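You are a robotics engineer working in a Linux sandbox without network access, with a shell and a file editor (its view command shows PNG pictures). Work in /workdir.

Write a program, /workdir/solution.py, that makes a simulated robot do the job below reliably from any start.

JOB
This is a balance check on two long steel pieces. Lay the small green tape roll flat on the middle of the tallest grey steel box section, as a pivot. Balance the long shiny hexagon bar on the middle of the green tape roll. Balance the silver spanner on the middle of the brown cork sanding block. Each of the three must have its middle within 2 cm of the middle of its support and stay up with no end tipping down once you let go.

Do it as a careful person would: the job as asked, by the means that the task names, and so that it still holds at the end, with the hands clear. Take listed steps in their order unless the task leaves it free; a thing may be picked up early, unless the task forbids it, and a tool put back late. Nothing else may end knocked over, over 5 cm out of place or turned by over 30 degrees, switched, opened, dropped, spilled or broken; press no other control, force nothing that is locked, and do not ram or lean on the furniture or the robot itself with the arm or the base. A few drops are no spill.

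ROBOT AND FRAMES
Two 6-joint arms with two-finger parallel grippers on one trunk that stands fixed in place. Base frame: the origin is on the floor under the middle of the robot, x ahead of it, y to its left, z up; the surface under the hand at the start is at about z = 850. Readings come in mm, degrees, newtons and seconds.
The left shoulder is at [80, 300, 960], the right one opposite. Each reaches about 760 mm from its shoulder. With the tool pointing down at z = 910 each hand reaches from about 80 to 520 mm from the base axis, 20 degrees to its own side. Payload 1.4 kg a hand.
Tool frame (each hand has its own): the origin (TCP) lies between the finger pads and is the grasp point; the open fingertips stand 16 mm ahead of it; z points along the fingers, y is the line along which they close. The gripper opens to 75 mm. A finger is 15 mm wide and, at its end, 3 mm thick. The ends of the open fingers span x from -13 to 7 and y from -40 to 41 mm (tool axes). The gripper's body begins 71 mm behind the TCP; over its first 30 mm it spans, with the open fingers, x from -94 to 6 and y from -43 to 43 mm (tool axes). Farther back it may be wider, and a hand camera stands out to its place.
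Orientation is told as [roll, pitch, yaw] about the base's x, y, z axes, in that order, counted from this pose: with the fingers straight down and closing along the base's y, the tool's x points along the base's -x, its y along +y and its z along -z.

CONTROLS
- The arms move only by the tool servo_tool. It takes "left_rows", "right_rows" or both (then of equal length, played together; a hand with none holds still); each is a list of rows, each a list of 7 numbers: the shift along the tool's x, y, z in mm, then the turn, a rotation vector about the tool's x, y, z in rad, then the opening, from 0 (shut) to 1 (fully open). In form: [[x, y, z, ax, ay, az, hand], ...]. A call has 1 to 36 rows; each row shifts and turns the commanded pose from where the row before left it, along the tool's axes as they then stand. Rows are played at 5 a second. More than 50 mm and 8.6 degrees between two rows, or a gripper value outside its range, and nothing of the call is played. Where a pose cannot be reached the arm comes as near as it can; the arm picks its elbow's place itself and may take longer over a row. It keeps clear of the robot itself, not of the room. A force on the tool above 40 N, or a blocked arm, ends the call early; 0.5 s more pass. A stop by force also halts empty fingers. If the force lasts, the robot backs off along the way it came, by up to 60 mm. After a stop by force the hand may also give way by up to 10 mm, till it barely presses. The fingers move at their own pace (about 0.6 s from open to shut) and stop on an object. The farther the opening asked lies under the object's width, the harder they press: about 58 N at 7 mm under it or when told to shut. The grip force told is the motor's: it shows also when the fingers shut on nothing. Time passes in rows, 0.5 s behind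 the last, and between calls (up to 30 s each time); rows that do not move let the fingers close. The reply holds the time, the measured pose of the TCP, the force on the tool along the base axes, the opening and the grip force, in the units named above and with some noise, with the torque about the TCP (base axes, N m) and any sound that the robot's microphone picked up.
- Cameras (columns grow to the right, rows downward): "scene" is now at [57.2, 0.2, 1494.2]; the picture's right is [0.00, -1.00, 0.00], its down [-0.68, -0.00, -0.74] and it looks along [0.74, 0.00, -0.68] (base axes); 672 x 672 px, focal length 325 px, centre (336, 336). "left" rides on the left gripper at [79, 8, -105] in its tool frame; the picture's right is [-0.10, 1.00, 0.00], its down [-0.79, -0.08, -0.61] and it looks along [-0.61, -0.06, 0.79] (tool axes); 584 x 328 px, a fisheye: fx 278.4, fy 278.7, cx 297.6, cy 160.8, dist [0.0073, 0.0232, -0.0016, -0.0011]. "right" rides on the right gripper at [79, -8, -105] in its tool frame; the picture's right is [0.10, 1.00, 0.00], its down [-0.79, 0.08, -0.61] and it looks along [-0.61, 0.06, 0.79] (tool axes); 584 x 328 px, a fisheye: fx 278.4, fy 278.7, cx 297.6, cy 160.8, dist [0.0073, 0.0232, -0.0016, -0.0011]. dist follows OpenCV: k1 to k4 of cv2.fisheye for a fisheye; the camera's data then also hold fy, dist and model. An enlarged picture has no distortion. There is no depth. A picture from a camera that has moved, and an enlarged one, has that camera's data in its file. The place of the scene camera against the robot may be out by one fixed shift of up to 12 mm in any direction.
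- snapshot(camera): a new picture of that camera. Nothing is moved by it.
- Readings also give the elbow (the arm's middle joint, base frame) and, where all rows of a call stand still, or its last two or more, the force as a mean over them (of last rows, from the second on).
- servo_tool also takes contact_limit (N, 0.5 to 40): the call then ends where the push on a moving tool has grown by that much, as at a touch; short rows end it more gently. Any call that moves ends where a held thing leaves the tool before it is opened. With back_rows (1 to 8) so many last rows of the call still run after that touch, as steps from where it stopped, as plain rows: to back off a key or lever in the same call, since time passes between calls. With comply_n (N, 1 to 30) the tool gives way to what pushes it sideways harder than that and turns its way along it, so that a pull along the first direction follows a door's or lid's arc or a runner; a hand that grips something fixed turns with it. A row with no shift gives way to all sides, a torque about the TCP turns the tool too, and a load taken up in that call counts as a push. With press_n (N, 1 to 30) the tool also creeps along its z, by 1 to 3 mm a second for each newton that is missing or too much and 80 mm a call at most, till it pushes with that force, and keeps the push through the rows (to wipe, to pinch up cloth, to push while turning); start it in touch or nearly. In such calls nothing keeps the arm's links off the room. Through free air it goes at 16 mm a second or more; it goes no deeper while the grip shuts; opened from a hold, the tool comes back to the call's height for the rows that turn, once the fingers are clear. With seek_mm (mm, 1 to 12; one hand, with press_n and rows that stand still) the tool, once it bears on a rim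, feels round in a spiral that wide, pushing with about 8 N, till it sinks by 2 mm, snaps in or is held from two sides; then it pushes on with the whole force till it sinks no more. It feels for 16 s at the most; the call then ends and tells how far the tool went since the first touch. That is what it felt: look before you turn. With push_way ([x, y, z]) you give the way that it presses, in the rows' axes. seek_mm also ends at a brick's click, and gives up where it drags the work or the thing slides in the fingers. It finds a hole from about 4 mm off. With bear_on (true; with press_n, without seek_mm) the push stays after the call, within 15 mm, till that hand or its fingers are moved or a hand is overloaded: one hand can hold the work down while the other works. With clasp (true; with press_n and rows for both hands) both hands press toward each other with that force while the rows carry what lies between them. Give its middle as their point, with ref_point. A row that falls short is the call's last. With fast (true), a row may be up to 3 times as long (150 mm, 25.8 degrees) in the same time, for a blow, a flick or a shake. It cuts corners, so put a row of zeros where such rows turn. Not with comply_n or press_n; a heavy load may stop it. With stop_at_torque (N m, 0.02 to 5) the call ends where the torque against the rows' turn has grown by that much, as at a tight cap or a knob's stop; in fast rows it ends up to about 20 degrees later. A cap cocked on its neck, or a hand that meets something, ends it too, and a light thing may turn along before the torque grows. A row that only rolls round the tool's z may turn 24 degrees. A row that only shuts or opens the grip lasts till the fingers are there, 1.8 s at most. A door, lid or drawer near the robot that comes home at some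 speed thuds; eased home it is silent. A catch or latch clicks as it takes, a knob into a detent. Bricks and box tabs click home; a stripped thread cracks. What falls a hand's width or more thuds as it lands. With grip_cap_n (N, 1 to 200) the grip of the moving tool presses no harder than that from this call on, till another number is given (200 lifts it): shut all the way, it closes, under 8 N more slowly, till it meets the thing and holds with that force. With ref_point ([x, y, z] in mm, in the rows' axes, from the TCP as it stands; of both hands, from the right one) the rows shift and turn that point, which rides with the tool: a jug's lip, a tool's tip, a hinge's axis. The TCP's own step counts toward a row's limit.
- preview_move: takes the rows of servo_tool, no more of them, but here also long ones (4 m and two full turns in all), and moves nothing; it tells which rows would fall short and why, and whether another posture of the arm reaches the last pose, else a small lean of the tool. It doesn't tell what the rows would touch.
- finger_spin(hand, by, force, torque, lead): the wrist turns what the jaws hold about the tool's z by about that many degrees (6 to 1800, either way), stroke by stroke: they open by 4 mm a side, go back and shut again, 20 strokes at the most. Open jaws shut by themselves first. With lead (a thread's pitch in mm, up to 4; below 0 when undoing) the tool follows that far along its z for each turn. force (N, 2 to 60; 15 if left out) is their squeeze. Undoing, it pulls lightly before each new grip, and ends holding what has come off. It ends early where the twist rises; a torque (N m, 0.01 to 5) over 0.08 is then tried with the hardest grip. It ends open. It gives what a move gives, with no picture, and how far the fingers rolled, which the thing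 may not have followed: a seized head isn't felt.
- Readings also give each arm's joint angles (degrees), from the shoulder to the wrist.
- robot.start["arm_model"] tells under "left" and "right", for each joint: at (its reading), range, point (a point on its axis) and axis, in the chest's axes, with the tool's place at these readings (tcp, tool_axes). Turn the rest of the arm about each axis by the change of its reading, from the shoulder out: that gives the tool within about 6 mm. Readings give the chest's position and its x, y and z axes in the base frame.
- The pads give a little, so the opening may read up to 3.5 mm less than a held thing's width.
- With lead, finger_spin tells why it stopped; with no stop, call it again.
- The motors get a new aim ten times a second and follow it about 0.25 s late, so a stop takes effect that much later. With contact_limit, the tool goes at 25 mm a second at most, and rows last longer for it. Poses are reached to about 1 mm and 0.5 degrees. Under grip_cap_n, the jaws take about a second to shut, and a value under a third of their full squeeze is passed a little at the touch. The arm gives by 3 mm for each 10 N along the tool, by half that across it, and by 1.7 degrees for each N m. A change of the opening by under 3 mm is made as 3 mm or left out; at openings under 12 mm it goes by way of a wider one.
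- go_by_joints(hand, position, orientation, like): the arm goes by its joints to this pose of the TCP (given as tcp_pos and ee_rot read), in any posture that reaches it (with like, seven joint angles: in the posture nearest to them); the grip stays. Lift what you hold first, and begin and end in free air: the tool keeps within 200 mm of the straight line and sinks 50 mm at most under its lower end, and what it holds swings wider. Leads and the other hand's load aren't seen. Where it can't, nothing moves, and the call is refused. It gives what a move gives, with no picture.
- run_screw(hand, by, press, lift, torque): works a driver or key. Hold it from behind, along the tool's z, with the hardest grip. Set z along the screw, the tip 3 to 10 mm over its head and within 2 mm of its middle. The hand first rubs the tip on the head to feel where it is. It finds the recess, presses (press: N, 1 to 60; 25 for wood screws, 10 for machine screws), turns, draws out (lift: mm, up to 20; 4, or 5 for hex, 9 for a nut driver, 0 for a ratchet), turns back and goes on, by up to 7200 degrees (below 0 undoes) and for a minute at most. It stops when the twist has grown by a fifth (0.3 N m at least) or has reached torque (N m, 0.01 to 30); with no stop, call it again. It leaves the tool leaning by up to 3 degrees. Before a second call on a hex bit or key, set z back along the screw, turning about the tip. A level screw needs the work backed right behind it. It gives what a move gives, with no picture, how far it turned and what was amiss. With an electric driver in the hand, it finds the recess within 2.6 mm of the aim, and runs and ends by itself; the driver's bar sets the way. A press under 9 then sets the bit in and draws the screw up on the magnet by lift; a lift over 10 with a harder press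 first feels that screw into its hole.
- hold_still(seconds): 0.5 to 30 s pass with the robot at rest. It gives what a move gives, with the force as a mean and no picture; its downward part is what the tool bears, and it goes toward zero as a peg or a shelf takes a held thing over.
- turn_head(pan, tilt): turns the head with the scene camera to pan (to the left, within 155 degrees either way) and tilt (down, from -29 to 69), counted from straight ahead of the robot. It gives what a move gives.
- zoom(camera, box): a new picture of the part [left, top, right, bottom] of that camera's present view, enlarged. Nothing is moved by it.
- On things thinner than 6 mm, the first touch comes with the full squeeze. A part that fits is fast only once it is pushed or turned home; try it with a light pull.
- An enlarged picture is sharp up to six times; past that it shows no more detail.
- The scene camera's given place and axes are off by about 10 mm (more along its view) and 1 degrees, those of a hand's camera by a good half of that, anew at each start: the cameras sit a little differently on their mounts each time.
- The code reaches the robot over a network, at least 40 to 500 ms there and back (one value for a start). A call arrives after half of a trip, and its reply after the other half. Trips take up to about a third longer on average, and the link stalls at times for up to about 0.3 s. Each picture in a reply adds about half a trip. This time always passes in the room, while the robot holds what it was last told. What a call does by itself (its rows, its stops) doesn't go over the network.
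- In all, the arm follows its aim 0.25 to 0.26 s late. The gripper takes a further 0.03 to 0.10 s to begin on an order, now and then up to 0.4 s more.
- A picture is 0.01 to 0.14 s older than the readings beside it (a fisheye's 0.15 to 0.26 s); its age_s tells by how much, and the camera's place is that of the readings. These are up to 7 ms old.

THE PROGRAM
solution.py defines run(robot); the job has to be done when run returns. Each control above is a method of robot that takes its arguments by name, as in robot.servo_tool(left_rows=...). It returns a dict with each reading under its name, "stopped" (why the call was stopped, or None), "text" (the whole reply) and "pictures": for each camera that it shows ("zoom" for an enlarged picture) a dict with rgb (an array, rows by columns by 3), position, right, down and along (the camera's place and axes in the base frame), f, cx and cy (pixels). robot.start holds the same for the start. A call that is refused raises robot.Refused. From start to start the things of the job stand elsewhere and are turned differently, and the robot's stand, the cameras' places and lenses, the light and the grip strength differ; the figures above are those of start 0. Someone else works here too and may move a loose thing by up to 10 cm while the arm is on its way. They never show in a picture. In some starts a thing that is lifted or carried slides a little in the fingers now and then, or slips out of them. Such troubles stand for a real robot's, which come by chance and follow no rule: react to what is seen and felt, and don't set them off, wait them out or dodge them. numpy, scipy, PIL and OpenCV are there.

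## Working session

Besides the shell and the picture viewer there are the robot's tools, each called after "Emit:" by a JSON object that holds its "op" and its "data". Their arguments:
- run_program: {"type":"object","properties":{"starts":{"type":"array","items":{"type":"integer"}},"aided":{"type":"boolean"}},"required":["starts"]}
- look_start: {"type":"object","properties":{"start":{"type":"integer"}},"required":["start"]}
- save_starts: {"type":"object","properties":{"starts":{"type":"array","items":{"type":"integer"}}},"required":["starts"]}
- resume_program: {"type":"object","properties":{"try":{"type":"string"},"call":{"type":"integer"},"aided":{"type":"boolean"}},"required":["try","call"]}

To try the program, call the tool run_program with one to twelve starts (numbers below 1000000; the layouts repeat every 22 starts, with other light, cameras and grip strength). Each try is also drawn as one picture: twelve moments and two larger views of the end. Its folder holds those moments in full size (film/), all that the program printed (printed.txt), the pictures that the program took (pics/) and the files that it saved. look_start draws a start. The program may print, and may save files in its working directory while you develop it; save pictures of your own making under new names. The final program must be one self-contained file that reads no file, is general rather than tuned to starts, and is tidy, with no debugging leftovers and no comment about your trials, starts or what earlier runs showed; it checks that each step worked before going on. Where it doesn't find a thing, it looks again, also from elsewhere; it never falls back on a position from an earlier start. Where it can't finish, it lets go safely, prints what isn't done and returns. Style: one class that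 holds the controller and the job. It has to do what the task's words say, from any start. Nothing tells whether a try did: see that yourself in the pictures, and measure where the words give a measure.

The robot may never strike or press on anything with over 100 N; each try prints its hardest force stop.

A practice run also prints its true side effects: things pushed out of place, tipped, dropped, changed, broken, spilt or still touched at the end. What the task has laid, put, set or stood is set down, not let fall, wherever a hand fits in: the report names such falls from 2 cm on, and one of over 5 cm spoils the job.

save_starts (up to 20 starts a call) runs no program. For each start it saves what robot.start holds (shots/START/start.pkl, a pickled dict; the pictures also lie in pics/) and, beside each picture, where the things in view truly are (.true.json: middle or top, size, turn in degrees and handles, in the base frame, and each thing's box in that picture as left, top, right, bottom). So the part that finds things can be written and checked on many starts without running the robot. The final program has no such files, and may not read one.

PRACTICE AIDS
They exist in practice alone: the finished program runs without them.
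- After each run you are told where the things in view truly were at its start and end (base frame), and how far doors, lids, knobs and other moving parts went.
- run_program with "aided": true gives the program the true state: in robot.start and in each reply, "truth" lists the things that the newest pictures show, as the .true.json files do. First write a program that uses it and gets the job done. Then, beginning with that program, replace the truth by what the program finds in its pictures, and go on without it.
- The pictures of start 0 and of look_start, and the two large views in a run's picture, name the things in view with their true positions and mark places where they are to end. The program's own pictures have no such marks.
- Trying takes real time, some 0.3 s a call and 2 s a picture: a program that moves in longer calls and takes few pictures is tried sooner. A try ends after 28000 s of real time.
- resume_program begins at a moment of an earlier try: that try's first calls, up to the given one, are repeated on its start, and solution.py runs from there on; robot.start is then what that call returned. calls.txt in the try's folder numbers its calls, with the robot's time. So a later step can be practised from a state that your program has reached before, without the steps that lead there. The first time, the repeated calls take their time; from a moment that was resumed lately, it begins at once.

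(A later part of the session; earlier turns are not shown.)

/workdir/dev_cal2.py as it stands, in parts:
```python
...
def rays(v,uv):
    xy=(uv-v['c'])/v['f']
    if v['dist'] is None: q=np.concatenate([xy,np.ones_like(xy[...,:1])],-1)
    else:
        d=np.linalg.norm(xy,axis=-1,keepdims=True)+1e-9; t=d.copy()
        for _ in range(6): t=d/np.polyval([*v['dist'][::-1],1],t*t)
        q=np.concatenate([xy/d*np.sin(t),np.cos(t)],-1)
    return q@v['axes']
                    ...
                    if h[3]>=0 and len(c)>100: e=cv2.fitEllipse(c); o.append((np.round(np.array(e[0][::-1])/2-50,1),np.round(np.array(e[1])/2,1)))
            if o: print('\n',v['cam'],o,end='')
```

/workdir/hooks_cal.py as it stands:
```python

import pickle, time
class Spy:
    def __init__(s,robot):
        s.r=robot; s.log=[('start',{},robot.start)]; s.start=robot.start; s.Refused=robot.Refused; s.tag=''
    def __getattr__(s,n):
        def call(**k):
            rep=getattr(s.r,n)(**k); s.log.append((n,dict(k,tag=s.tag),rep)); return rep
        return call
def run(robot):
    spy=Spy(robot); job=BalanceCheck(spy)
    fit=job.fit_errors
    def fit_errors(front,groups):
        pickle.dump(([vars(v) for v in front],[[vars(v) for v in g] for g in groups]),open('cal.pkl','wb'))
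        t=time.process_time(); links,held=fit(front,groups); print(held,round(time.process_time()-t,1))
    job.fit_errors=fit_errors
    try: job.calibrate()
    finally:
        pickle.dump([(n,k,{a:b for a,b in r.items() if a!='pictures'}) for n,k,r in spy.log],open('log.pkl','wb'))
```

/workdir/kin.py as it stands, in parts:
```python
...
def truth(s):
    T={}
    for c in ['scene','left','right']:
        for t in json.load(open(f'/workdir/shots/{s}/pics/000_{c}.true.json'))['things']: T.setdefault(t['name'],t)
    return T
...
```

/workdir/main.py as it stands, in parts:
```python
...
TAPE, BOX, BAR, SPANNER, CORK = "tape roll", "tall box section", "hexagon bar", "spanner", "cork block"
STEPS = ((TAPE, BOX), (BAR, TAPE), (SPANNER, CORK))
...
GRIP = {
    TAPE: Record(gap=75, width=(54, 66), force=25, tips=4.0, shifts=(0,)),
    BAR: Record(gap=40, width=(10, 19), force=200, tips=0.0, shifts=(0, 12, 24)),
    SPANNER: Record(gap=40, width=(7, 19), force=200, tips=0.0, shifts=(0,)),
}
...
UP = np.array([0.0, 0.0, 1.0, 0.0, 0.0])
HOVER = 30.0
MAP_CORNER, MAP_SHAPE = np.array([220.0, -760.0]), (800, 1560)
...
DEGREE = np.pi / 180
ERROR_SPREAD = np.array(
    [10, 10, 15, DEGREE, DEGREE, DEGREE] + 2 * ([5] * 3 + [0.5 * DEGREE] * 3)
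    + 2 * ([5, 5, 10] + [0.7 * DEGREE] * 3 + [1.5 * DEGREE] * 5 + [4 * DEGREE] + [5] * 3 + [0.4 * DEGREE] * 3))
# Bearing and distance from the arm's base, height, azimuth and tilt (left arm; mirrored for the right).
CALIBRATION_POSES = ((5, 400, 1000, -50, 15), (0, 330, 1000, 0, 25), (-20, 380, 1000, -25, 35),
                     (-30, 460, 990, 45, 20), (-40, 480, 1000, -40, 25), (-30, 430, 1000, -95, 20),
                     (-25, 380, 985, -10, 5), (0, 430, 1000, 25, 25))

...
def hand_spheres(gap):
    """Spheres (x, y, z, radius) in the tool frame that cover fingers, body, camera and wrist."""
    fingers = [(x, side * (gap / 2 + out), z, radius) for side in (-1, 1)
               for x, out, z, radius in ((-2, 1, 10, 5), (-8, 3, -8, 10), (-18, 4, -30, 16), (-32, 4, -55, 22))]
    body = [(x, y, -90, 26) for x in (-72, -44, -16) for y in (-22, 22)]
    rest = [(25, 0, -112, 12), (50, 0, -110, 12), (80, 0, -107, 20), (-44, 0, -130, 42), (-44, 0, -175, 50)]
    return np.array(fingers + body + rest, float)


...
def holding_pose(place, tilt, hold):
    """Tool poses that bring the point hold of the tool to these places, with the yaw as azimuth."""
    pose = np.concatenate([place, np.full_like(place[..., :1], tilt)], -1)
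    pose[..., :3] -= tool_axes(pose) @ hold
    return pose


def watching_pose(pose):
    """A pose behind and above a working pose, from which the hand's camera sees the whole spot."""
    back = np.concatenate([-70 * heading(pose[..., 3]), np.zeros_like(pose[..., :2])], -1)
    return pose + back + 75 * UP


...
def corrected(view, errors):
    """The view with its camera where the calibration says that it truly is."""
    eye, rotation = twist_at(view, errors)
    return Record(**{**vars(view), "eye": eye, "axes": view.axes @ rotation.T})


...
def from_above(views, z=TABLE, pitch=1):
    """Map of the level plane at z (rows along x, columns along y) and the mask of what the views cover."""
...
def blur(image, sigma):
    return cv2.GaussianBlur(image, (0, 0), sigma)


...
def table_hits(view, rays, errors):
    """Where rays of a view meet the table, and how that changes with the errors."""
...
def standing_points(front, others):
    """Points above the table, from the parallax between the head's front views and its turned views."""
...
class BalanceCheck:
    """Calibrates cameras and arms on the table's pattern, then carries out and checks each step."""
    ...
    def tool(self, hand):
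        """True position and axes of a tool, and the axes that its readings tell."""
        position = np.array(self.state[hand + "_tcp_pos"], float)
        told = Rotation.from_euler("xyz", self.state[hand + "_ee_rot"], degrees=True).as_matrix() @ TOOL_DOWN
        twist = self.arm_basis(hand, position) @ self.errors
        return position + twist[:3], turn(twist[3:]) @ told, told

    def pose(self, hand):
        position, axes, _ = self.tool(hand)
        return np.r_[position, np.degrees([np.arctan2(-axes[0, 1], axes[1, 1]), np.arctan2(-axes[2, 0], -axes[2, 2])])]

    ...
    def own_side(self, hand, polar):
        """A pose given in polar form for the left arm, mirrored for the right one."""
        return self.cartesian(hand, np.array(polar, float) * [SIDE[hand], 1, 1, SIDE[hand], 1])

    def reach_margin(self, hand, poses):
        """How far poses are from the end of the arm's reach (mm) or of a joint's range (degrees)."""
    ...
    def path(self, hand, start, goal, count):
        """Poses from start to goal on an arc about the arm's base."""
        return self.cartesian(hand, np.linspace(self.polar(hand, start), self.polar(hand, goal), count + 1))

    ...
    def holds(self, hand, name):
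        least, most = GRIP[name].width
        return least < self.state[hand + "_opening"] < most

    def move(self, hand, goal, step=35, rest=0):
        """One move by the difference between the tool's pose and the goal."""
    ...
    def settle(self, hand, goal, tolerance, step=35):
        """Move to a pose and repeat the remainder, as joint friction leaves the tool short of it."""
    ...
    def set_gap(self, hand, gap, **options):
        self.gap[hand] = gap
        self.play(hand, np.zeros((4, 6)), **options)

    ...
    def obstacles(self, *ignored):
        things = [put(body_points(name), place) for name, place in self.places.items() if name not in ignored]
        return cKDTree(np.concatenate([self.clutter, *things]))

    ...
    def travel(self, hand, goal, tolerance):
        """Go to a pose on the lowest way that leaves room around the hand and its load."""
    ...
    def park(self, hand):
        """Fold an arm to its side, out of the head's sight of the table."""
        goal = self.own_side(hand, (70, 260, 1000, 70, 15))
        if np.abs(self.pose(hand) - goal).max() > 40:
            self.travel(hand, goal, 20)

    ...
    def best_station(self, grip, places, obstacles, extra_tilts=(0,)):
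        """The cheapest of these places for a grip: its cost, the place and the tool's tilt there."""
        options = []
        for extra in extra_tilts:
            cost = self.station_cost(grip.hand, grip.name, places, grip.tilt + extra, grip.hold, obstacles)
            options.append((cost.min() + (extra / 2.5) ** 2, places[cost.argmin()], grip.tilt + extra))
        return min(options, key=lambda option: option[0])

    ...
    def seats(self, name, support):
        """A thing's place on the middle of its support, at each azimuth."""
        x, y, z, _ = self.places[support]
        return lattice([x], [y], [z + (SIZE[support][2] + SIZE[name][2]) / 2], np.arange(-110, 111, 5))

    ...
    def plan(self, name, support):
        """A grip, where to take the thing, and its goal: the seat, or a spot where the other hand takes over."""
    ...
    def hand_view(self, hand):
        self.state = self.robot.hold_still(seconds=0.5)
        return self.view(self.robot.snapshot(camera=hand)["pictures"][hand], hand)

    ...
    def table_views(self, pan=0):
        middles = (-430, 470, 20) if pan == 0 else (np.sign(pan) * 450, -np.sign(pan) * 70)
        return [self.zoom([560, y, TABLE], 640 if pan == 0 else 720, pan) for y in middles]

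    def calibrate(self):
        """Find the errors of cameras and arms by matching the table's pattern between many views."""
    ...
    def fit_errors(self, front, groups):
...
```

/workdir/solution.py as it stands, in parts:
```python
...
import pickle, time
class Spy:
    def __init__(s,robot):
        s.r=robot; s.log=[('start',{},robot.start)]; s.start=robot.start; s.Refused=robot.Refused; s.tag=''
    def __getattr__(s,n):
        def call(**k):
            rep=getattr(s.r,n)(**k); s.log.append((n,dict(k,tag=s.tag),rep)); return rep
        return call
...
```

View /workdir/view/a.png

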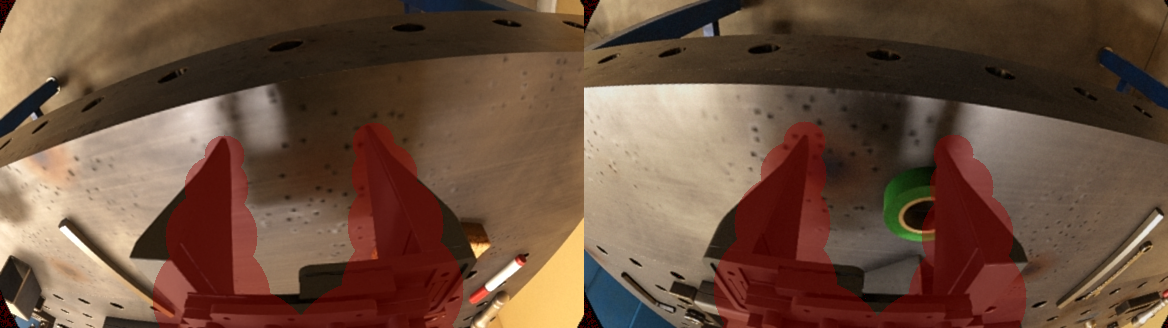

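```bash
cd /workdir && python - <<'E'
from main import *
import pickle
from dev_cal2 import rays, view as dview
st=pickle.load(open('shots/0/start.pkl','rb'))
job=BalanceCheck(Record(start=st))
for h,pts in (('left',[((224,138),-37.5),((372,129),37.5),((231,265),-37.5),((232,292),-37.5),((378,258),37.5),((132,258),None),((470,252),None)]),):
    v=dview(st['pictures'][h],h); p,_,R=job.tool(h); eye=R.T@(v['pos']-p); print(eye)
    for uv,y in pts:
        d=R.T@rays(v,np.array(uv,float))
        if y: q=eye+d*(y-eye[1])/d[1]; print(uv,np.round(q,1))
        else: print(uv,np.round(eye+d*(-20-eye[0])/d[0],1))
for p in ((5,400,1000,-45,18),(-30,450,990,30,25),(-25,420,1000,-90,22),(-25,360,985,-10,6),(-40,480,1000,-40,25),(0,430,1000,35,25)):
    print(p,job.reach_margin('left',job.own_side('left',p)),job.own_side('left',p))
E
```

```text
[  78.92884878    7.74282366 -104.27360889]
(224, 138) [  6.7 -37.5  13.4]
(372, 129) [ 6.1 37.5 11.2]
(231, 265) [-38.7 -37.5 -32.8]
(232, 292) [-46.3 -37.5 -44.4]
(378, 258) [-48.1  37.5 -27.8]
(132, 258) [-20.  -82.9 -42.8]
(470, 252) [-20.   72.1 -48.9]
(5, 400, 1000, -45, 18) 13.098613989879084 [ 458.57787924  334.8622971  1000.          -45.           18.        ]
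(-30, 450, 990, 30, 25) 10.199610515293159 [449.8114317  75.        990.         30.         25.       ]
(-25, 420, 1000, -90, 22) 7.509943777997236 [ 440.74927056  122.50033007 1000.          -90.           22.        ]
(-25, 360, 985, -10, 6) 11.347425639460724 [386.37080333 147.85742577 985.         -10.           6.        ]
(-40, 480, 1000, -40, 25) 22.556171969648602 [ 427.8013327    -8.53805265 1000.          -40.           25.        ]
(0, 430, 1000, 35, 25) 23.170374664061555 [ 490.1  300.  1000.    35.    25. ]
```

```bash
cd /workdir && python - <<'E'
s=open('main.py').read()
s=s.replace("((-2, 1, 10, 5), (-8, 3, -8, 10), (-18, 4, -30, 16), (-32, 4, -55, 22))","((0, 1, 10, 5), (-5, 5, -6, 11), (-15, 10, -25, 17), (-30, 16, -50, 26))")
s=s.replace("""((5, 400, 1000, -50, 15), (0, 330, 1000, 0, 25), (-20, 380, 1000, -25, 35),
                     (-30, 460, 990, 45, 20), (-40, 480, 1000, -40, 25), (-30, 430, 1000, -95, 20),
                     (-25, 380, 985, -10, 5), (0, 430, 1000, 25, 25))""","""((5, 400, 1000, -45, 18), (0, 330, 1000, 0, 25), (-20, 380, 1000, -25, 35),
                     (-30, 450, 990, 30, 25), (-40, 480, 1000, -40, 25), (-25, 420, 1000, -90, 22),
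                     (-25, 360, 985, -10, 6), (0, 430, 1000, 35, 25))""")
open('main.py','w').write(s)
E
cat main.py hooks_cal.py > solution.py
```

```text
(no output)
```

Emit:
{"op": "run_program", "data": {"starts": [110,111], "aided": true}}

```text
start 110: the program ran to its end; ended at 108 s after 72 calls; force stops 0; side effects: none; picture: runs/008_start110/film.png
truly, at the start (base frame, mm): insulating tape middle [452.0, -259.0, 859.0], turned 129.0 degrees; tall box section middle [599.0, -287.0, 890.0], turned -47.0 degrees; spanner middle [609.0, 107.0, 854.0], turned 4.0 degrees; sanding block middle [559.0, 407.0, 865.0], turned -115.0 degrees; hexagon bar middle [572.0, 36.0, 858.0], turned 0.0 degrees; square tube middle [700.0, -460.0, 870.0], turned -90.0 degrees; yellow arm clamp pad middle [749.0, -300.0, 912.0], slid to 0.0 (shut -20.0, open 48.0); yellow arm clamp screw middle [743.0, -300.0, 1097.0], turned to 0.0 degrees (shut -1800.0, open 4320.0); black tube clamp pad middle [746.0, 100.0, 951.0], slid to 0.0 (shut -10.0, open 48.0); black tube clamp head middle [744.0, 100.0, 995.0], turned to 0.0 degrees (shut -170.0, open 170.0); scale stop middle [800.0, 400.0, 862.0], turned -90.0 degrees; marker pen middle [740.0, 560.0, 859.0], turned -20.0 degrees; yellow arm clamp arm middle [824.0, -300.0, 969.0], slid to -0.0 (shut -88.0, open 64.0)
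truly, at the end (base frame, mm): insulating tape middle [452.0, -259.0, 859.0], turned 129.0 degrees; tall box section middle [599.0, -287.0, 890.0], turned -47.0 degrees; spanner middle [609.0, 107.0, 854.0], turned 4.0 degrees; sanding block middle [559.0, 407.0, 865.0], turned -115.0 degrees; hexagon bar middle [572.0, 36.0, 858.0], turned 0.0 degrees
truly, parts that move: yellow arm clamp pad slides from -20 (shut) to 48 (open) mm: 0 at the start, 0 to 0 on the way, 0 at the end; yellow arm clamp screw turns from -1800 (shut) to 4320 (open) degrees: 0 at the start, 0 to 0 on the way, 0 at the end; black tube clamp pad slides from -10 (shut) to 48 (open) mm: 0 at the start, 0 to 0 on the way, 0 at the end; black tube clamp head turns from -170 (shut) to 170 (open) degrees: 0 at the start, 0 to 0 on the way, 0 at the end; yellow arm clamp arm slides from -88 (shut) to 64 (open) mm: -0 at the start, -0 to -0 on the way, -0 at the end; black tube clamp screw turns from -900 (shut) to 4320 (open) degrees: 0 at the start, 0 to 0 on the way, 0 at the end; black tube clamp arm slides from -106 (shut) to 64 (open) mm: 0 at the start, 0 to 0 on the way, 0 at the end
[2334, 2294, 259, 300, 163, 422, 284, 109, 320, 313, 90, 308, 200, 298, 269, 160, 251, 188] 10.8

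start 111: the program ran to its end; ended at 85 s after 72 calls; force stops 0; side effects: none; picture: runs/008_start111/film.png
truly, at the start (base frame, mm): insulating tape middle [395.0, -173.0, 859.0], turned -174.0 degrees; tall box section middle [521.0, -269.0, 890.0], turned -11.0 degrees; spanner middle [542.0, 83.0, 854.0], turned 0.0 degrees; sanding block middle [510.0, 207.0, 865.0], turned 63.0 degrees; hexagon bar middle [587.0, -89.0, 858.0], turned 0.0 degrees; black tube clamp pad middle [746.0, 250.0, 951.0], slid to 0.0 (shut -10.0, open 48.0); black tube clamp head middle [744.0, 250.0, 995.0], turned to 0.0 degrees (shut -170.0, open 170.0); square tube middle [700.0, -310.0, 870.0], turned -90.0 degrees; black tube clamp screw middle [739.0, 250.0, 1127.0], turned to 0.0 degrees (shut -900.0, open 4320.0)
truly, at the end (base frame, mm): insulating tape middle [395.0, -173.0, 859.0], turned -174.0 degrees; tall box section middle [521.0, -269.0, 890.0], turned -11.0 degrees; spanner middle [542.0, 83.0, 854.0], turned 0.0 degrees; sanding block middle [510.0, 207.0, 865.0], turned 63.0 degrees; hexagon bar middle [587.0, -89.0, 858.0], turned 0.0 degrees
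truly, parts that move: black tube clamp pad slides from -10 (shut) to 48 (open) mm: 0 at the start, 0 to 0 on the way, 0 at the end; black tube clamp head turns from -170 (shut) to 170 (open) degrees: 0 at the start, 0 to 0 on the way, 0 at the end; black tube clamp screw turns from -900 (shut) to 4320 (open) degrees: 0 at the start, 0 to 0 on the way, 0 at the end; black tube clamp arm slides from -106 (shut) to 64 (open) mm: 0 at the start, 0 to 0 on the way, 0 at the end; yellow arm clamp pad slides from -20 (shut) to 48 (open) mm: 0 at the start, 0 to 0 on the way, 0 at the end; yellow arm clamp screw turns from -1800 (shut) to 4320 (open) degrees: 0 at the start, 0 to 0 on the way, 0 at the end; yellow arm clamp arm slides from -88 (shut) to 64 (open) mm: -0 at the start, -0 to -0 on the way, -0 at the end; locking bolt head turns from 0 (shut) to 360 (open) degrees: 0 at the start, 0 to 0 on the way, 0 at the end
[2294, 2461, 292, 407, 209, 350, 223, 128, 386, 426, 141, 225, 191, 295, 253, 87, 280, 201] 11.0
```

```bash
cd /workdir && cat > dev.py <<'E'
from main import *
import main,pickle,glob,json,time,os
from kin import truth
NAMES={TAPE:'insulating tape',BOX:'tall box section',BAR:'hexagon bar',SPANNER:'spanner',CORK:'sanding block'}
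def load(d,refit=False):
    log=pickle.load(open(d+'/log.pkl','rb')); job=BalanceCheck(Record(start=log[0][2]))
    f,g=pickle.load(open(d+'/cal.pkl','rb')); front=[Record(**v) for v in f]; groups=[[Record(**v) for v in x] for x in g]
    if refit or not os.path.exists(d+'/err.npy'):
        job.links,job.held=job.fit_errors(front,groups); np.save(d+'/err.npy',job.errors)
    job.errors=np.load(d+'/err.npy'); job.n=int(d.split('start')[-1]); job.T=truth(job.n%22)
    return job,front,groups,log
def gauge(picture):
    """affine true->map from the hole grid"""
    g=blur(cv2.cvtColor(picture,cv2.COLOR_RGB2GRAY).astype(np.float32),1); T=np.ones((41,41),np.float32); cv2.circle(T,(20,20),14,0,-1)
    r=cv2.matchTemplate(g,T,cv2.TM_CCOEFF_NORMED); pk=np.argwhere((r==cv2.dilate(r,np.ones((31,31))))&(r>0.8))+20+MAP_CORNER
    pk=pk[(pk[:,0]<960)&(pk[:,0]>560)]; tr=np.round(pk/50)*50
    M,inl=cv2.estimateAffinePartial2D(tr.astype(np.float32),pk.astype(np.float32),ransacReprojThreshold=2)
    return M,int(inl.sum())
def show(name,img): cv2.imwrite('/workdir/view/'+name+'.png',np.ascontiguousarray(img[...,::-1]))
E
python - <<'E'
from dev import *
out=[]
for d in sorted(glob.glob('runs/008*')):
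    job,front,groups,log=load(d,True); e=job.errors/np.where(ERROR_SPREAD<1,DEGREE,1)
    print(d,np.round(e[:18],1),'\n',np.round(e[18:36],1),'\n',np.round(e[36:],1))
    print([round(float(np.median(np.linalg.norm(table_hits(*a,job.errors)[0]-table_hits(*b,job.errors)[0],axis=1))),1) for a,b in job.links])
    F=[corrected(v,job.errors) for v in front]; pic,seen=from_above(F); M,n=gauge(pic); print(n,M@[500,0,1]-[500,0],M[:,0])
    t=time.time(); P=standing_points(F,[[corrected(v,job.errors) for v in g] for g in groups[:2]]); print(len(P),time.time()-t)
    im=pic.copy(); P=P[np.argsort(P[:,2])]; col=cv2.applyColorMap(np.clip((P[:,2]-850)*2,0,255).astype(np.uint8),cv2.COLORMAP_JET)[:,0,::-1]
    for p,c in zip(P,col): cv2.circle(im,(int(p[1]-MAP_CORNER[1]),int(p[0]-MAP_CORNER[0])),1,c.tolist(),-1)
    out.append(im[::-1,::-1][:720])
show('a',np.vstack(out))
E
```

```text
runs/008_start110 [ -2.4 -17.7   4.4   1.   -1.   -0.7  -4.2   0.3  -0.8   0.    0.   -0.1
   4.1   1.2  -0.6  -0.   -0.    0.1] 
 [-3.2  0.3 -8.   0.1  0.3  0.5  0.1  0.6 -1.3 -0.8  1.  -4.9 -3.3 -1.5
 -4.5 -0.3 -0.5 -0. ] 
 [ 3.6 -2.5  7.1  0.3 -0.1 -0.3  0.1  0.7 -0.4 -1.8  1.3  0.4 -4.8  1.2
 -2.7  0.4 -0.7  0. ]
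[0.2, 0.2, 1.1, 1.1, 0.7, 0.9, 1.0, 1.9, 1.7, 1.6, 1.1, 1.1, 0.5, 0.6, 1.2, 1.6, 1.9, 1.6]
25 [3.15112428 0.10824473] [ 0.9996906  -0.00148858]
14035 1.2202184200286865
runs/008_start111 [-8.6 -6.5 14.5  0.6  1.4 -0.6 -1.5  1.8 -1.8  0.   0.1 -0.1  2.9 -0.9
  1.2  0.1 -0.1  0.1] 
 [ 1.4 -0.9  0.6 -0.3  0.2  0.2  0.6  0.5 -1.4 -1.9  0.1 -2.1 -4.6 -1.5
 -4.2  0.1 -0.3 -0. ] 
 [-1.4  4.2 -2.2  0.2 -0.2  0.1 -0.7  1.  -0.4  0.   0.1 -2.1 -0.  -2.8
 -5.8  0.2 -1.4 -0.1]
[0.2, 0.2, 0.6, 1.1, 0.5, 0.8, 1.3, 1.8, 1.4, 1.2, 0.9, 1.6, 0.7, 0.6, 1.0, 1.9, 1.5, 1.5]
27 [ 1.93232044 -7.59875691] [ 0.99834715 -0.0123849 ]
14407 1.2712137699127197
```

View /workdir/view/a.png

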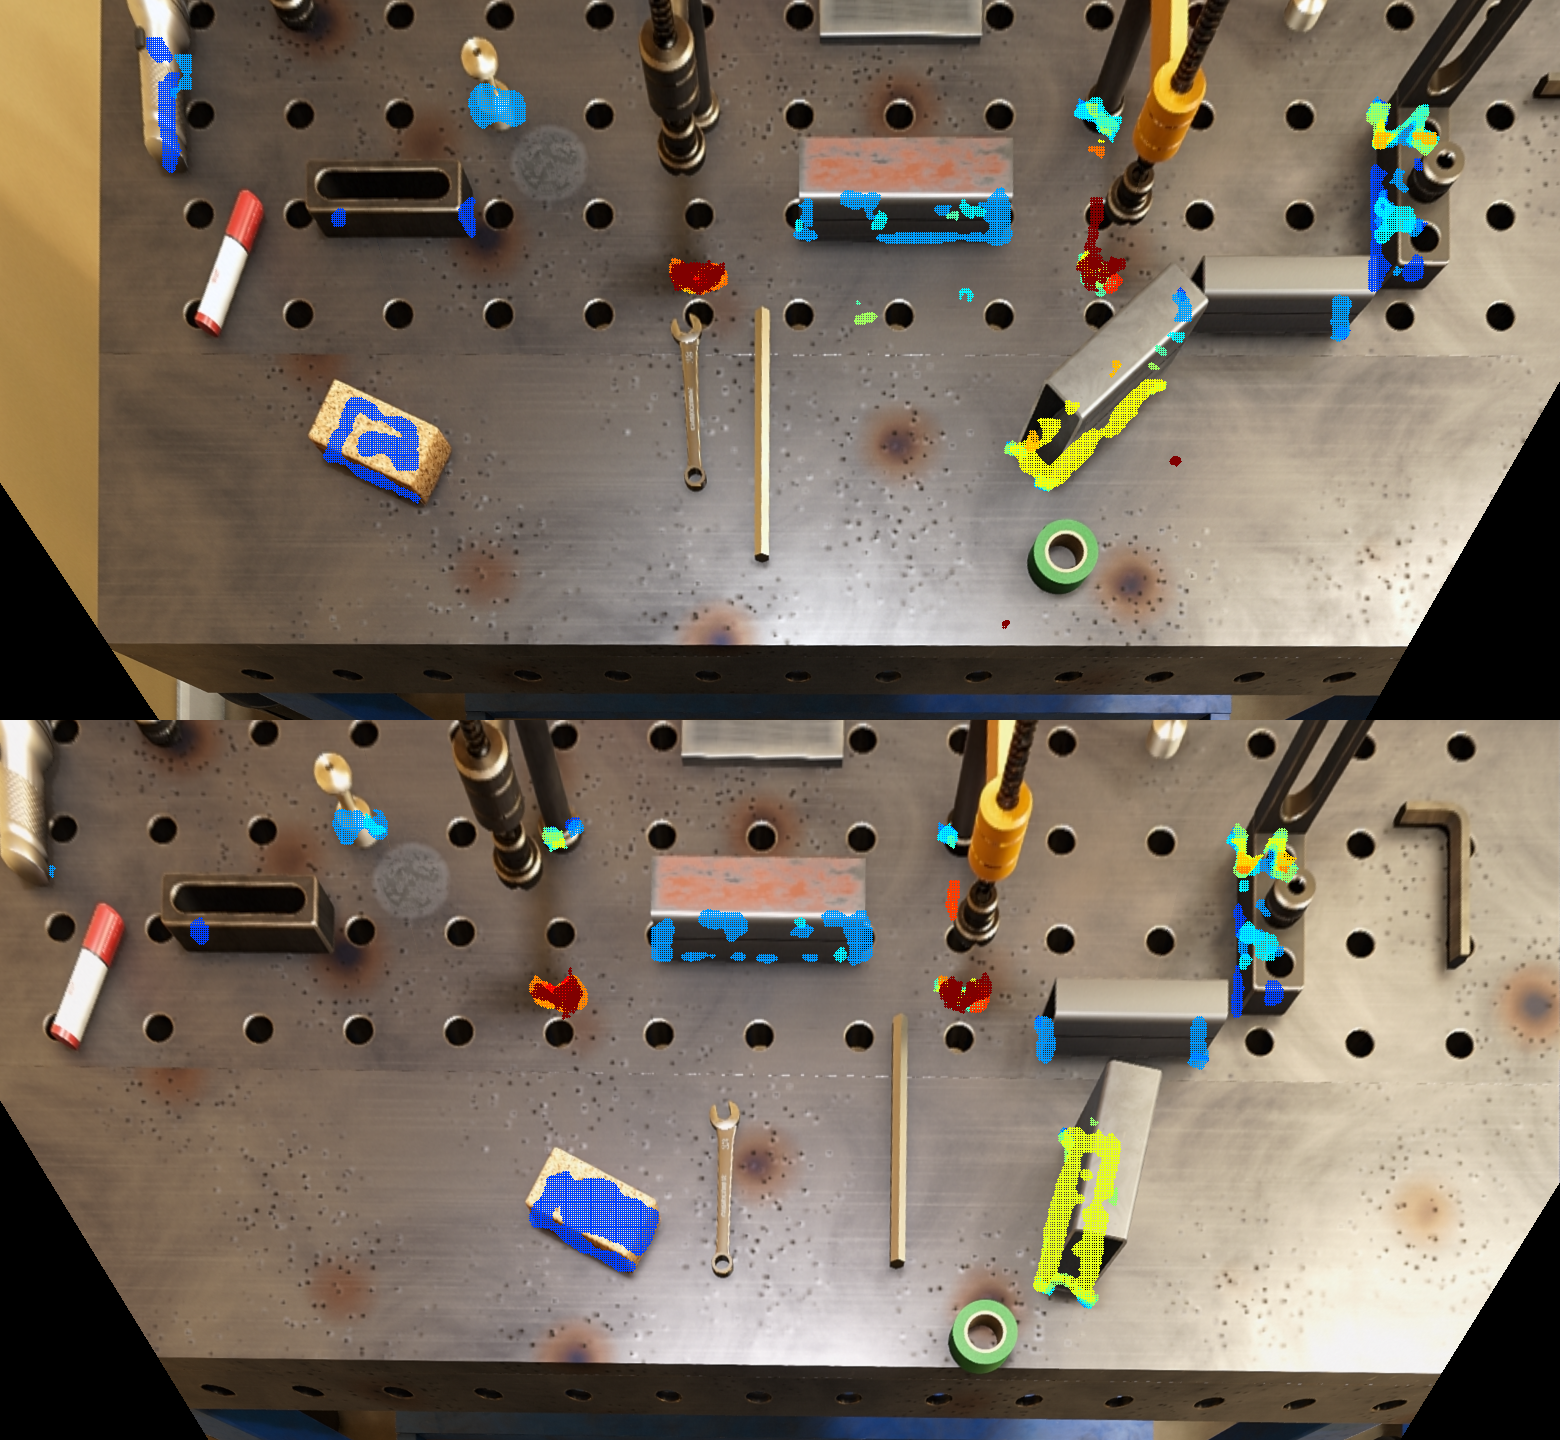

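```bash
cd /workdir && cat > job_part.py <<'E'

    # ------------------------------------------------------------ taking and leaving

    def take(self, grip, azimuth):
        """Pick a thing up, checking its place with the hand's camera on the way in."""
        hand, name = grip.hand, grip.name
        offset = 0 if name == TAPE else azimuth - self.places[name][3]

        def work():
            x, y, z, yaw = self.places[name]
            return holding_pose(np.array([x, y, z, azimuth if name == TAPE else yaw + offset]), grip.tilt, grip.hold)

        self.gap[hand] = GRIP[name].gap
        self.travel(hand, watching_pose(work()), 15)
        self.confirm(hand, name)
        self.settle(hand, work() + HOVER * UP, 4, step=20)
        self.confirm(hand, name)
        self.lower(hand, work(), 0 if GRIP[name].tips else 6)
        if self.pose(hand)[2] > work()[2] + 7:
            raise RuntimeError(f"the fingers did not get down beside the {name}")
        self.set_gap(hand, 0, grip_cap_n=GRIP[name].force)
        if not self.holds(hand, name):
            raise RuntimeError(f"the fingers did not close on the {name}")
        position, axes, _ = self.tool(hand)
        self.load = Record(hand=hand, name=name, tilt=grip.tilt,
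                           hold=(self.places[name][:3] - position) @ axes * [1, 0, 1])
        self.settle(hand, self.pose(hand) + (HOVER + 5) * UP, 10, step=10)

    def leave(self, support, spot=None):
        """Set the held thing down on the middle of its support, or on a spot of the table."""
        load, hand = self.load, self.load.hand
        places = self.seats(load.name, support) if support else spot[None]
        _, place, tilt = self.best_station(load, places, self.obstacles(load.name, support), (0, 5))

        def work():
            middle = self.seats(load.name, support)[0, :3] if support else place[:3]
            return holding_pose(np.r_[middle, place[3]], tilt, load.hold)

        self.travel(hand, watching_pose(work()) if support else work() + HOVER * UP, 15)
        if support:
            self.confirm(hand, support)
        self.settle(hand, work() + HOVER * UP, 4, step=20)
        if support:
            self.confirm(hand, support)
        if not self.lower(hand, work(), 10):
            raise RuntimeError(f"nothing was felt under the {load.name}")
        self.release()

    def release(self):
        """Ease off, open the fingers and draw them out upward."""
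        load, hand = self.load, self.load.hand
        self.move(hand, self.pose(hand) + 5 * UP)
        position, axes, _ = self.tool(hand)
        self.places[load.name] = np.r_[position + axes @ load.hold, self.pose(hand)[3]]
        self.load = None
        self.set_gap(hand, GRIP[load.name].gap)
        self.settle(hand, self.pose(hand) + (HOVER + 10) * UP, 12, step=8)
E
cat > hooks_aid.py <<'E'

import pickle, time, traceback
NAMES={TAPE:'insulating tape',BOX:'tall box section',BAR:'hexagon bar',SPANNER:'spanner',CORK:'sanding block'}
class Spy:
    def __init__(s,robot):
        s.r=robot; s.log=[('start',{},robot.start)]; s.start=robot.start; s.Refused=robot.Refused; s.tag=''; s.T={}; s.note(robot.start)
    def note(s,rep):
        for t in rep.get('truth') or []: s.T[t['name']]=t
    def __getattr__(s,n):
        def call(**k):
            rep=getattr(s.r,n)(**k); s.note(rep); s.log.append((n,dict(k,tag=s.tag),rep)); return rep
        return call
def gauge(picture):
    g=blur(cv2.cvtColor(picture,cv2.COLOR_RGB2GRAY).astype(np.float32),1); T=np.ones((41,41),np.float32); cv2.circle(T,(20,20),14,0,-1)
    r=cv2.matchTemplate(g,T,cv2.TM_CCOEFF_NORMED); pk=np.argwhere((r==cv2.dilate(r,np.ones((31,31))))&(r>0.75))+20+MAP_CORNER
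    pk=pk[(pk[:,0]<960)&(pk[:,0]>560)]; tr=np.round(pk/50)*50
    return cv2.estimateAffinePartial2D(tr.astype(np.float32),pk.astype(np.float32),ransacReprojThreshold=2)[0]
class Aided(BalanceCheck):
    def true(s,n):
        t=s.robot.T[NAMES[n]]; c=t['centre']; return np.r_[s.M@[c[0],c[1],1],c[2]+(0.5 if n in(TAPE,SPANNER) else 0),t['yaw']+np.degrees(np.arctan2(s.M[1,0],s.M[0,0]))]
    def keep(s,kind,name,views,hand=None):
        s.shots.append(dict(kind=kind,name=name,views=[vars(v) for v in views],hand=hand,load=s.load and vars(s.load),tool=hand and s.tool(hand),true={n:s.true(n) for n in NAMES},tilt={n:s.robot.T[NAMES[n]]['tilt'] for n in NAMES}))
    def confirm(s,hand,name):
        s.keep('hand',name,[s.hand_view(hand)],hand); new=s.true(name); d=np.linalg.norm(new[:2]-s.places[name][:2]); s.places[name]=new
        if s.load:
            p,a,_=s.tool(hand); print('   inhand',s.load.name,np.round((s.true(s.load.name)[:3]-p)@a-s.load.hold,1),s.robot.T[NAMES[s.load.name]]['tilt'],s.state[hand+'_opening'])
        if d>10: raise RuntimeError(f'{name} moved {d:.0f}')
    def survey(s):
        s.keep('scene',None,s.table_views()); s.places={n:s.true(n) for n in NAMES}
    def fit_errors(s,front,groups):
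        pickle.dump(([vars(v) for v in front],[[vars(v) for v in g] for g in groups]),open('cal.pkl','wb'))
        r=super().fit_errors(front,groups); np.save('err.npy',s.errors); return r
    def lower(s,hand,goal,beyond):
        s.robot.tag='lower'; n=len(s.robot.log); r=super().lower(hand,goal,beyond); s.robot.tag=''
        print('   lower',r,np.round(s.pose(hand)-goal,1),'n',len(s.robot.log)-n,'Fz',[x[2][hand+'_contact_force'][2] for x in s.robot.log[-5:]]); return r
def run(robot):
    spy=Spy(robot); job=Aided(spy); job.shots=[]; out=[]
    try:
        front,groups=job.calibrate(); F=[corrected(v,job.errors) for v in front]; job.M=gauge(from_above(F)[0])
        job.survey(); P=standing_points(F,[[corrected(v,job.errors) for v in g] for g in groups[:2]])
        P=P[cKDTree(P).query_ball_point(P,14,return_length=True)>=70]
        P=P[(job.obstacles().query(P)[0]>25)&(P[:,0]>560)]; P=np.unique(np.round(P/8),axis=0)*8; job.clutter=np.r_[P,P[P[:,2]>950]+[0,0,100]]
        for name,support in STEPS:
            for attempt in range(4):
                try:
                    grip,take,spot=job.plan(name,support); print(name,grip.hand,'tilt',grip.tilt,'shift',grip.shift,'az',round(take[3]),'spot',spot)
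                    job.take(grip,take[3]); job.leave(None if spot is not None else support,spot)
                except RuntimeError as e:
                    print('SETBACK',e); out.append(str(e)[:60])
                    if job.load:
                        job.leave(support)
                    else:
                        job.set_gap(grip.hand,max(job.gap[grip.hand],GRIP[name].gap)); job.settle(grip.hand,job.pose(grip.hand)+40*UP,12)
                job.park(grip.hand); job.survey()
                d=job.places[name]-job.seats(name,support)[0]; print('  result',np.round(d[:3],1))
                if np.linalg.norm(d[:3])<15: out.append(round(float(np.linalg.norm(d[:2])),1)); break
    except Exception: traceback.print_exc(); out.append('CRASH')
    finally:
        pickle.dump([(n,k,{a:b for a,b in r.items() if a!='pictures'}) for n,k,r in spy.log],open('log.pkl','wb')); pickle.dump(job.shots,open('shots.pkl','wb'))
        print('\n'*3,out)
E
python - <<'E'
s=open('/workdir/hooks_aid.py').read()
s=s.replace("class Spy:","import builtins,io\nBUF=io.StringIO()\ndef print(*a,**k): builtins.print(*a,**k,file=BUF)\nclass Spy:",1).replace("traceback.print_exc();","print(traceback.format_exc());").replace("print('\\n'*3,out)","open('out.txt','w').write(BUF.getvalue()); builtins.print(out)")
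open('/workdir/hooks_aid.py','w').write(s)
E
cat main.py job_part.py hooks_aid.py > solution.py; python - <<'E'
import sys; sys.path.insert(0,'/workdir')
from solution import *
from kin import truth
import pickle,time
st=pickle.load(open('/workdir/shots/0/start.pkl','rb'))
for n in range(22):
    job=BalanceCheck(Record(start=st)); T=truth(n); job.places={k:np.r_[T[v]['centre'],T[v]['yaw']] for k,v in NAMES.items()}; o=[]; t=time.time()
    for name,support in STEPS:
        try:
            g,take,spot=job.plan(name,support); c,pl,tl=job.best_station(g,job.seats(name,support),job.obstacles(name,support),(0,5))
            o.append('%s t%d/%d s%d az%d/%d c%.0f %s'%(g.hand[0],g.tilt,tl,g.shift,take[3],pl[3],c,'' if spot is None else spot)); job.places[name]=pl
        except RuntimeError as e: o.append(str(e))
    builtins.print(n,' | '.join(o),'%.1fs'%(time.time()-t))
E
```

```text
0 r t30/30 s0 az5/0 c0  | r t39/39 s12 az0/0 c1  | l t33/33 s0 az4/10 c0  0.3s
1 r t21/21 s0 az0/5 c0  | r t30/30 s0 az0/5 c1  | l t21/21 s0 az0/-10 c0  0.3s
2 r t21/21 s0 az10/5 c0  | r t33/33 s0 az0/5 c1  | l t21/21 s0 az0/-10 c0  0.4s
3 r t33/33 s0 az0/-15 c0  | r t39/39 s12 az0/-15 c1  | r t30/30 s0 az0/50 c0  0.3s
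4 r t21/21 s0 az15/-10 c0  | r t21/21 s0 az0/-10 c1  | l t27/27 s0 az0/0 c0  0.3s
5 r t21/21 s0 az45/20 c0  | r t30/30 s0 az0/20 c1  | l t21/21 s0 az0/20 c0  0.3s
6 r t27/27 s0 az5/20 c0  | r t27/27 s0 az0/20 c2  | l t21/21 s0 az0/-20 c0  0.3s
7 r t24/24 s0 az15/-5 c0  | r t24/24 s0 az0/-5 c1  | l t24/24 s0 az0/0 c0  0.3s
8 r t21/21 s0 az15/-10 c0  | r t30/30 s0 az0/-10 c1  | l t39/39 s0 az0/5 c0  0.3s
9 r t21/21 s0 az10/20 c0  | r t30/30 s0 az0/20 c1  | l t36/36 s0 az0/-5 c0  0.3s
10 r t36/36 s0 az45/-5 c0  | r t36/36 s0 az0/-5 c1  | l t33/33 s0 az0/0 c0  0.3s
11 r t27/27 s0 az15/20 c0  | r t45/45 s24 az0/20 c1  | l t21/21 s0 az0/15 c0  0.3s
12 r t39/39 s0 az30/25 c0  | r t36/36 s12 az0/25 c1  | l t21/21 s0 az0/10 c0  0.4s
13 r t24/24 s0 az0/0 c0  | r t24/24 s0 az0/0 c1  | l t15/15 s0 az0/5 c0  0.4s
14 r t21/21 s0 az0/-20 c0  | r t21/21 s0 az0/-20 c1  | l t30/30 s0 az0/-20 c0  0.3s
15 l t36/36 s0 az0/-25 c0  | l t33/33 s12 az0/-25 c1  | l t21/21 s0 az0/20 c0  0.3s
16 r t42/47 s0 az20/15 c4  | r t42/42 s24 az0/15 c2  | l t21/21 s0 az0/5 c0  0.4s
17 r t21/21 s0 az-5/15 c0  | r t27/27 s0 az0/15 c1  | l t24/24 s0 az0/-15 c0  0.3s
18 r t33/33 s0 az30/20 c1  | r t39/39 s12 az0/20 c1  | l t21/21 s0 az0/20 c0  0.4s
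19 l t42/42 s0 az0/-25 c0  | l t39/39 s12 az0/-25 c1  | l t27/27 s0 az0/30 c0  0.3s
20 r t24/24 s0 az20/15 c0  | r t24/24 s0 az0/15 c1  | l t21/21 s0 az0/10 c0  0.3s
21 r t27/27 s0 az20/10 c0  | r t27/27 s0 az0/10 c1  | l t21/21 s0 az0/5 c0  0.4s
```

Emit:
{"op": "run_program", "data": {"starts": [112,113,114], "aided": true}}

```text
start 112: the program ran to its end; ended at 279 s after 208 calls; force stops 0; side effects: none; picture: runs/009_start112/film.png
truly, at the start (base frame, mm): insulating tape middle [383.0, -233.0, 859.0], turned -114.0 degrees; tall box section middle [528.0, -264.0, 890.0], turned 135.0 degrees; spanner middle [393.0, 258.0, 854.0], turned 0.0 degrees; sanding block middle [548.0, 227.0, 865.0], turned 92.0 degrees; hexagon bar middle [593.0, -54.0, 858.0], turned 0.0 degrees; black tube clamp pad middle [696.0, 150.0, 951.0], slid to 0.0 (shut -10.0, open 48.0); black tube clamp head middle [694.0, 150.0, 995.0], turned to 0.0 degrees (shut -170.0, open 170.0); square tube middle [650.0, -410.0, 870.0], turned -90.0 degrees; scale stop middle [750.0, 450.0, 862.0], turned -90.0 degrees; yellow arm clamp pad middle [699.0, -250.0, 912.0], slid to 0.0 (shut -20.0, open 48.0); black tube clamp screw middle [689.0, 150.0, 1127.0], turned to 0.0 degrees (shut -900.0, open 4320.0); marker pen middle [690.0, 610.0, 859.0], turned -20.0 degrees; yellow arm clamp screw middle [693.0, -250.0, 1097.0], turned to 0.0 degrees (shut -1800.0, open 4320.0)
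truly, at the end (base frame, mm): insulating tape middle [503.0, -317.0, 939.0], turned -105.0 degrees; tall box section middle [500.0, -322.0, 890.0], turned 135.0 degrees; spanner middle [551.0, 225.0, 882.0], turned -9.0 degrees; sanding block middle [548.0, 227.0, 865.0], turned 92.0 degrees; hexagon bar middle [507.0, -309.0, 956.0], turned -1.0 degrees
truly, parts that move: black tube clamp pad slides from -10 (shut) to 48 (open) mm: 0 at the start, 0 to 0 on the way, 0 at the end; black tube clamp head turns from -170 (shut) to 170 (open) degrees: 0 at the start, 0 to 0 on the way, 0 at the end; yellow arm clamp pad slides from -20 (shut) to 48 (open) mm: 0 at the start, 0 to 0 on the way, 0 at the end; black tube clamp screw turns from -900 (shut) to 4320 (open) degrees: 0 at the start, 0 to 0 on the way, 0 at the end; yellow arm clamp screw turns from -1800 (shut) to 4320 (open) degrees: 0 at the start, 0 to 0 on the way, 0 at the end; black tube clamp arm slides from -106 (shut) to 64 (open) mm: 0 at the start, 0 to 0 on the way, 0 at the end; yellow arm clamp arm slides from -88 (shut) to 64 (open) mm: -0 at the start, -0 to -0 on the way, -0 at the end; locking bolt head turns from 0 (shut) to 360 (open) degrees: 0 at the start, 0 to 0 on the way, 0 at the end
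[5.4, 9.0, 3.6]

start 113: the program ran to its end; ended at 222 s after 178 calls; force stops 0; side effects: none; picture: runs/009_start113/film.png
truly, at the start (base frame, mm): insulating tape middle [447.0, -294.0, 859.0], turned 134.0 degrees; tall box section middle [598.0, -425.0, 890.0], turned 132.0 degrees; spanner middle [469.0, -71.0, 854.0], turned 0.0 degrees; sanding block middle [426.0, 137.0, 865.0], turned 10.0 degrees; hexagon bar middle [676.0, -156.0, 858.0], turned 0.0 degrees; square tube middle [700.0, -310.0, 870.0], turned -90.0 degrees; black tube clamp pad middle [746.0, 250.0, 951.0], slid to 0.0 (shut -10.0, open 48.0); black tube clamp head middle [744.0, 250.0, 995.0], turned to 0.0 degrees (shut -170.0, open 170.0); yellow arm clamp pad middle [749.0, -150.0, 912.0], slid to 0.0 (shut -20.0, open 48.0); black tube clamp screw middle [739.0, 250.0, 1127.0], turned to 0.0 degrees (shut -900.0, open 4320.0); locking bolt head middle [800.0, -450.0, 882.0], turned to 0.0 degrees (shut 0.0, open 360.0); yellow arm clamp screw middle [743.0, -150.0, 1097.0], turned to 0.0 degrees (shut -1800.0, open 4320.0)
truly, at the end (base frame, mm): insulating tape middle [595.0, -425.0, 939.0], turned 121.0 degrees; tall box section middle [598.0, -425.0, 890.0], turned 132.0 degrees; spanner middle [424.0, 140.0, 882.0], turned 52.0 degrees; sanding block middle [426.0, 137.0, 865.0], turned 10.0 degrees; hexagon bar middle [676.0, -156.0, 858.0], turned 0.0 degrees
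truly, parts that move: black tube clamp pad slides from -10 (shut) to 48 (open) mm: 0 at the start, 0 to 0 on the way, 0 at the end; black tube clamp head turns from -170 (shut) to 170 (open) degrees: 0 at the start, 0 to 0 on the way, 0 at the end; yellow arm clamp pad slides from -20 (shut) to 48 (open) mm: 0 at the start, 0 to 0 on the way, 0 at the end; black tube clamp screw turns from -900 (shut) to 4320 (open) degrees: 0 at the start, 0 to 0 on the way, 0 at the end; locking bolt head turns from 0 (shut) to 360 (open) degrees: 0 at the start, 0 to 0 on the way, 0 at the end; yellow arm clamp screw turns from -1800 (shut) to 4320 (open) degrees: 0 at the start, 0 to 0 on the way, 0 at the end; black tube clamp arm slides from -106 (shut) to 64 (open) mm: 0 at the start, 0 to 0 on the way, 0 at the end; yellow arm clamp arm slides from -88 (shut) to 64 (open) mm: -0 at the start, -0 to -0 on the way, -0 at the end
[3.0, 'no way was found to move the hexagon bar', 'no way was found to move the hexagon bar', 'no way was found to move the hexagon bar', 'no way was found to move the hexagon bar', 3.6]

start 114: the program ran to its end; ended at 263 s after 210 calls; force stops 0; side effects: none; picture: runs/009_start114/film.png
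truly, at the start (base frame, mm): insulating tape middle [489.0, -185.0, 859.0], turned -24.0 degrees; tall box section middle [535.0, -395.0, 890.0], turned -94.0 degrees; spanner middle [567.0, 77.0, 854.0], turned 0.0 degrees; sanding block middle [551.0, 318.0, 865.0], turned 5.0 degrees; hexagon bar middle [518.0, -98.0, 858.0], turned 0.0 degrees; square tube middle [650.0, -360.0, 870.0], turned -90.0 degrees; yellow arm clamp pad middle [699.0, -200.0, 912.0], slid to 0.0 (shut -20.0, open 48.0); black tube clamp pad middle [696.0, 200.0, 951.0], slid to 0.0 (shut -10.0, open 48.0); black tube clamp head middle [694.0, 200.0, 995.0], turned to 0.0 degrees (shut -170.0, open 170.0); yellow arm clamp screw middle [693.0, -200.0, 1097.0], turned to 0.0 degrees (shut -1800.0, open 4320.0); black tube clamp screw middle [689.0, 200.0, 1127.0], turned to 0.0 degrees (shut -900.0, open 4320.0); yellow arm clamp arm middle [774.0, -200.0, 969.0], slid to -0.0 (shut -88.0, open 64.0); locking bolt head middle [750.0, -500.0, 882.0], turned to 0.0 degrees (shut 0.0, open 360.0); scale stop middle [750.0, 500.0, 862.0], turned -90.0 degrees; angle stop middle [763.0, -500.0, 937.0], turned 0.0 degrees
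truly, at the end (base frame, mm): insulating tape middle [540.0, -394.0, 939.0], turned -50.0 degrees; tall box section middle [535.0, -395.0, 890.0], turned -94.0 degrees; spanner middle [555.0, 317.0, 882.0], turned 1.0 degrees; sanding block middle [551.0, 318.0, 865.0], turned 5.0 degrees; hexagon bar middle [546.0, -390.0, 956.0], turned -10.0 degrees
truly, parts that move: yellow arm clamp pad slides from -20 (shut) to 48 (open) mm: 0 at the start, 0 to 0 on the way, 0 at the end; black tube clamp pad slides from -10 (shut) to 48 (open) mm: 0 at the start, 0 to 0 on the way, 0 at the end; black tube clamp head turns from -170 (shut) to 170 (open) degrees: 0 at the start, 0 to 0 on the way, 0 at the end; yellow arm clamp screw turns from -1800 (shut) to 4320 (open) degrees: 0 at the start, 0 to 0 on the way, 0 at the end; black tube clamp screw turns from -900 (shut) to 4320 (open) degrees: 0 at the start, 0 to 0 on the way, 0 at the end; yellow arm clamp arm slides from -88 (shut) to 64 (open) mm: -0 at the start, -0 to -0 on the way, -0 at the end; locking bolt head turns from 0 (shut) to 360 (open) degrees: 0 at the start, 0 to 0 on the way, 0 at the end; black tube clamp arm slides from -106 (shut) to 64 (open) mm: 0 at the start, 0 to 0 on the way, 0 at the end
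[5.1, 7.2, 4.1]
```

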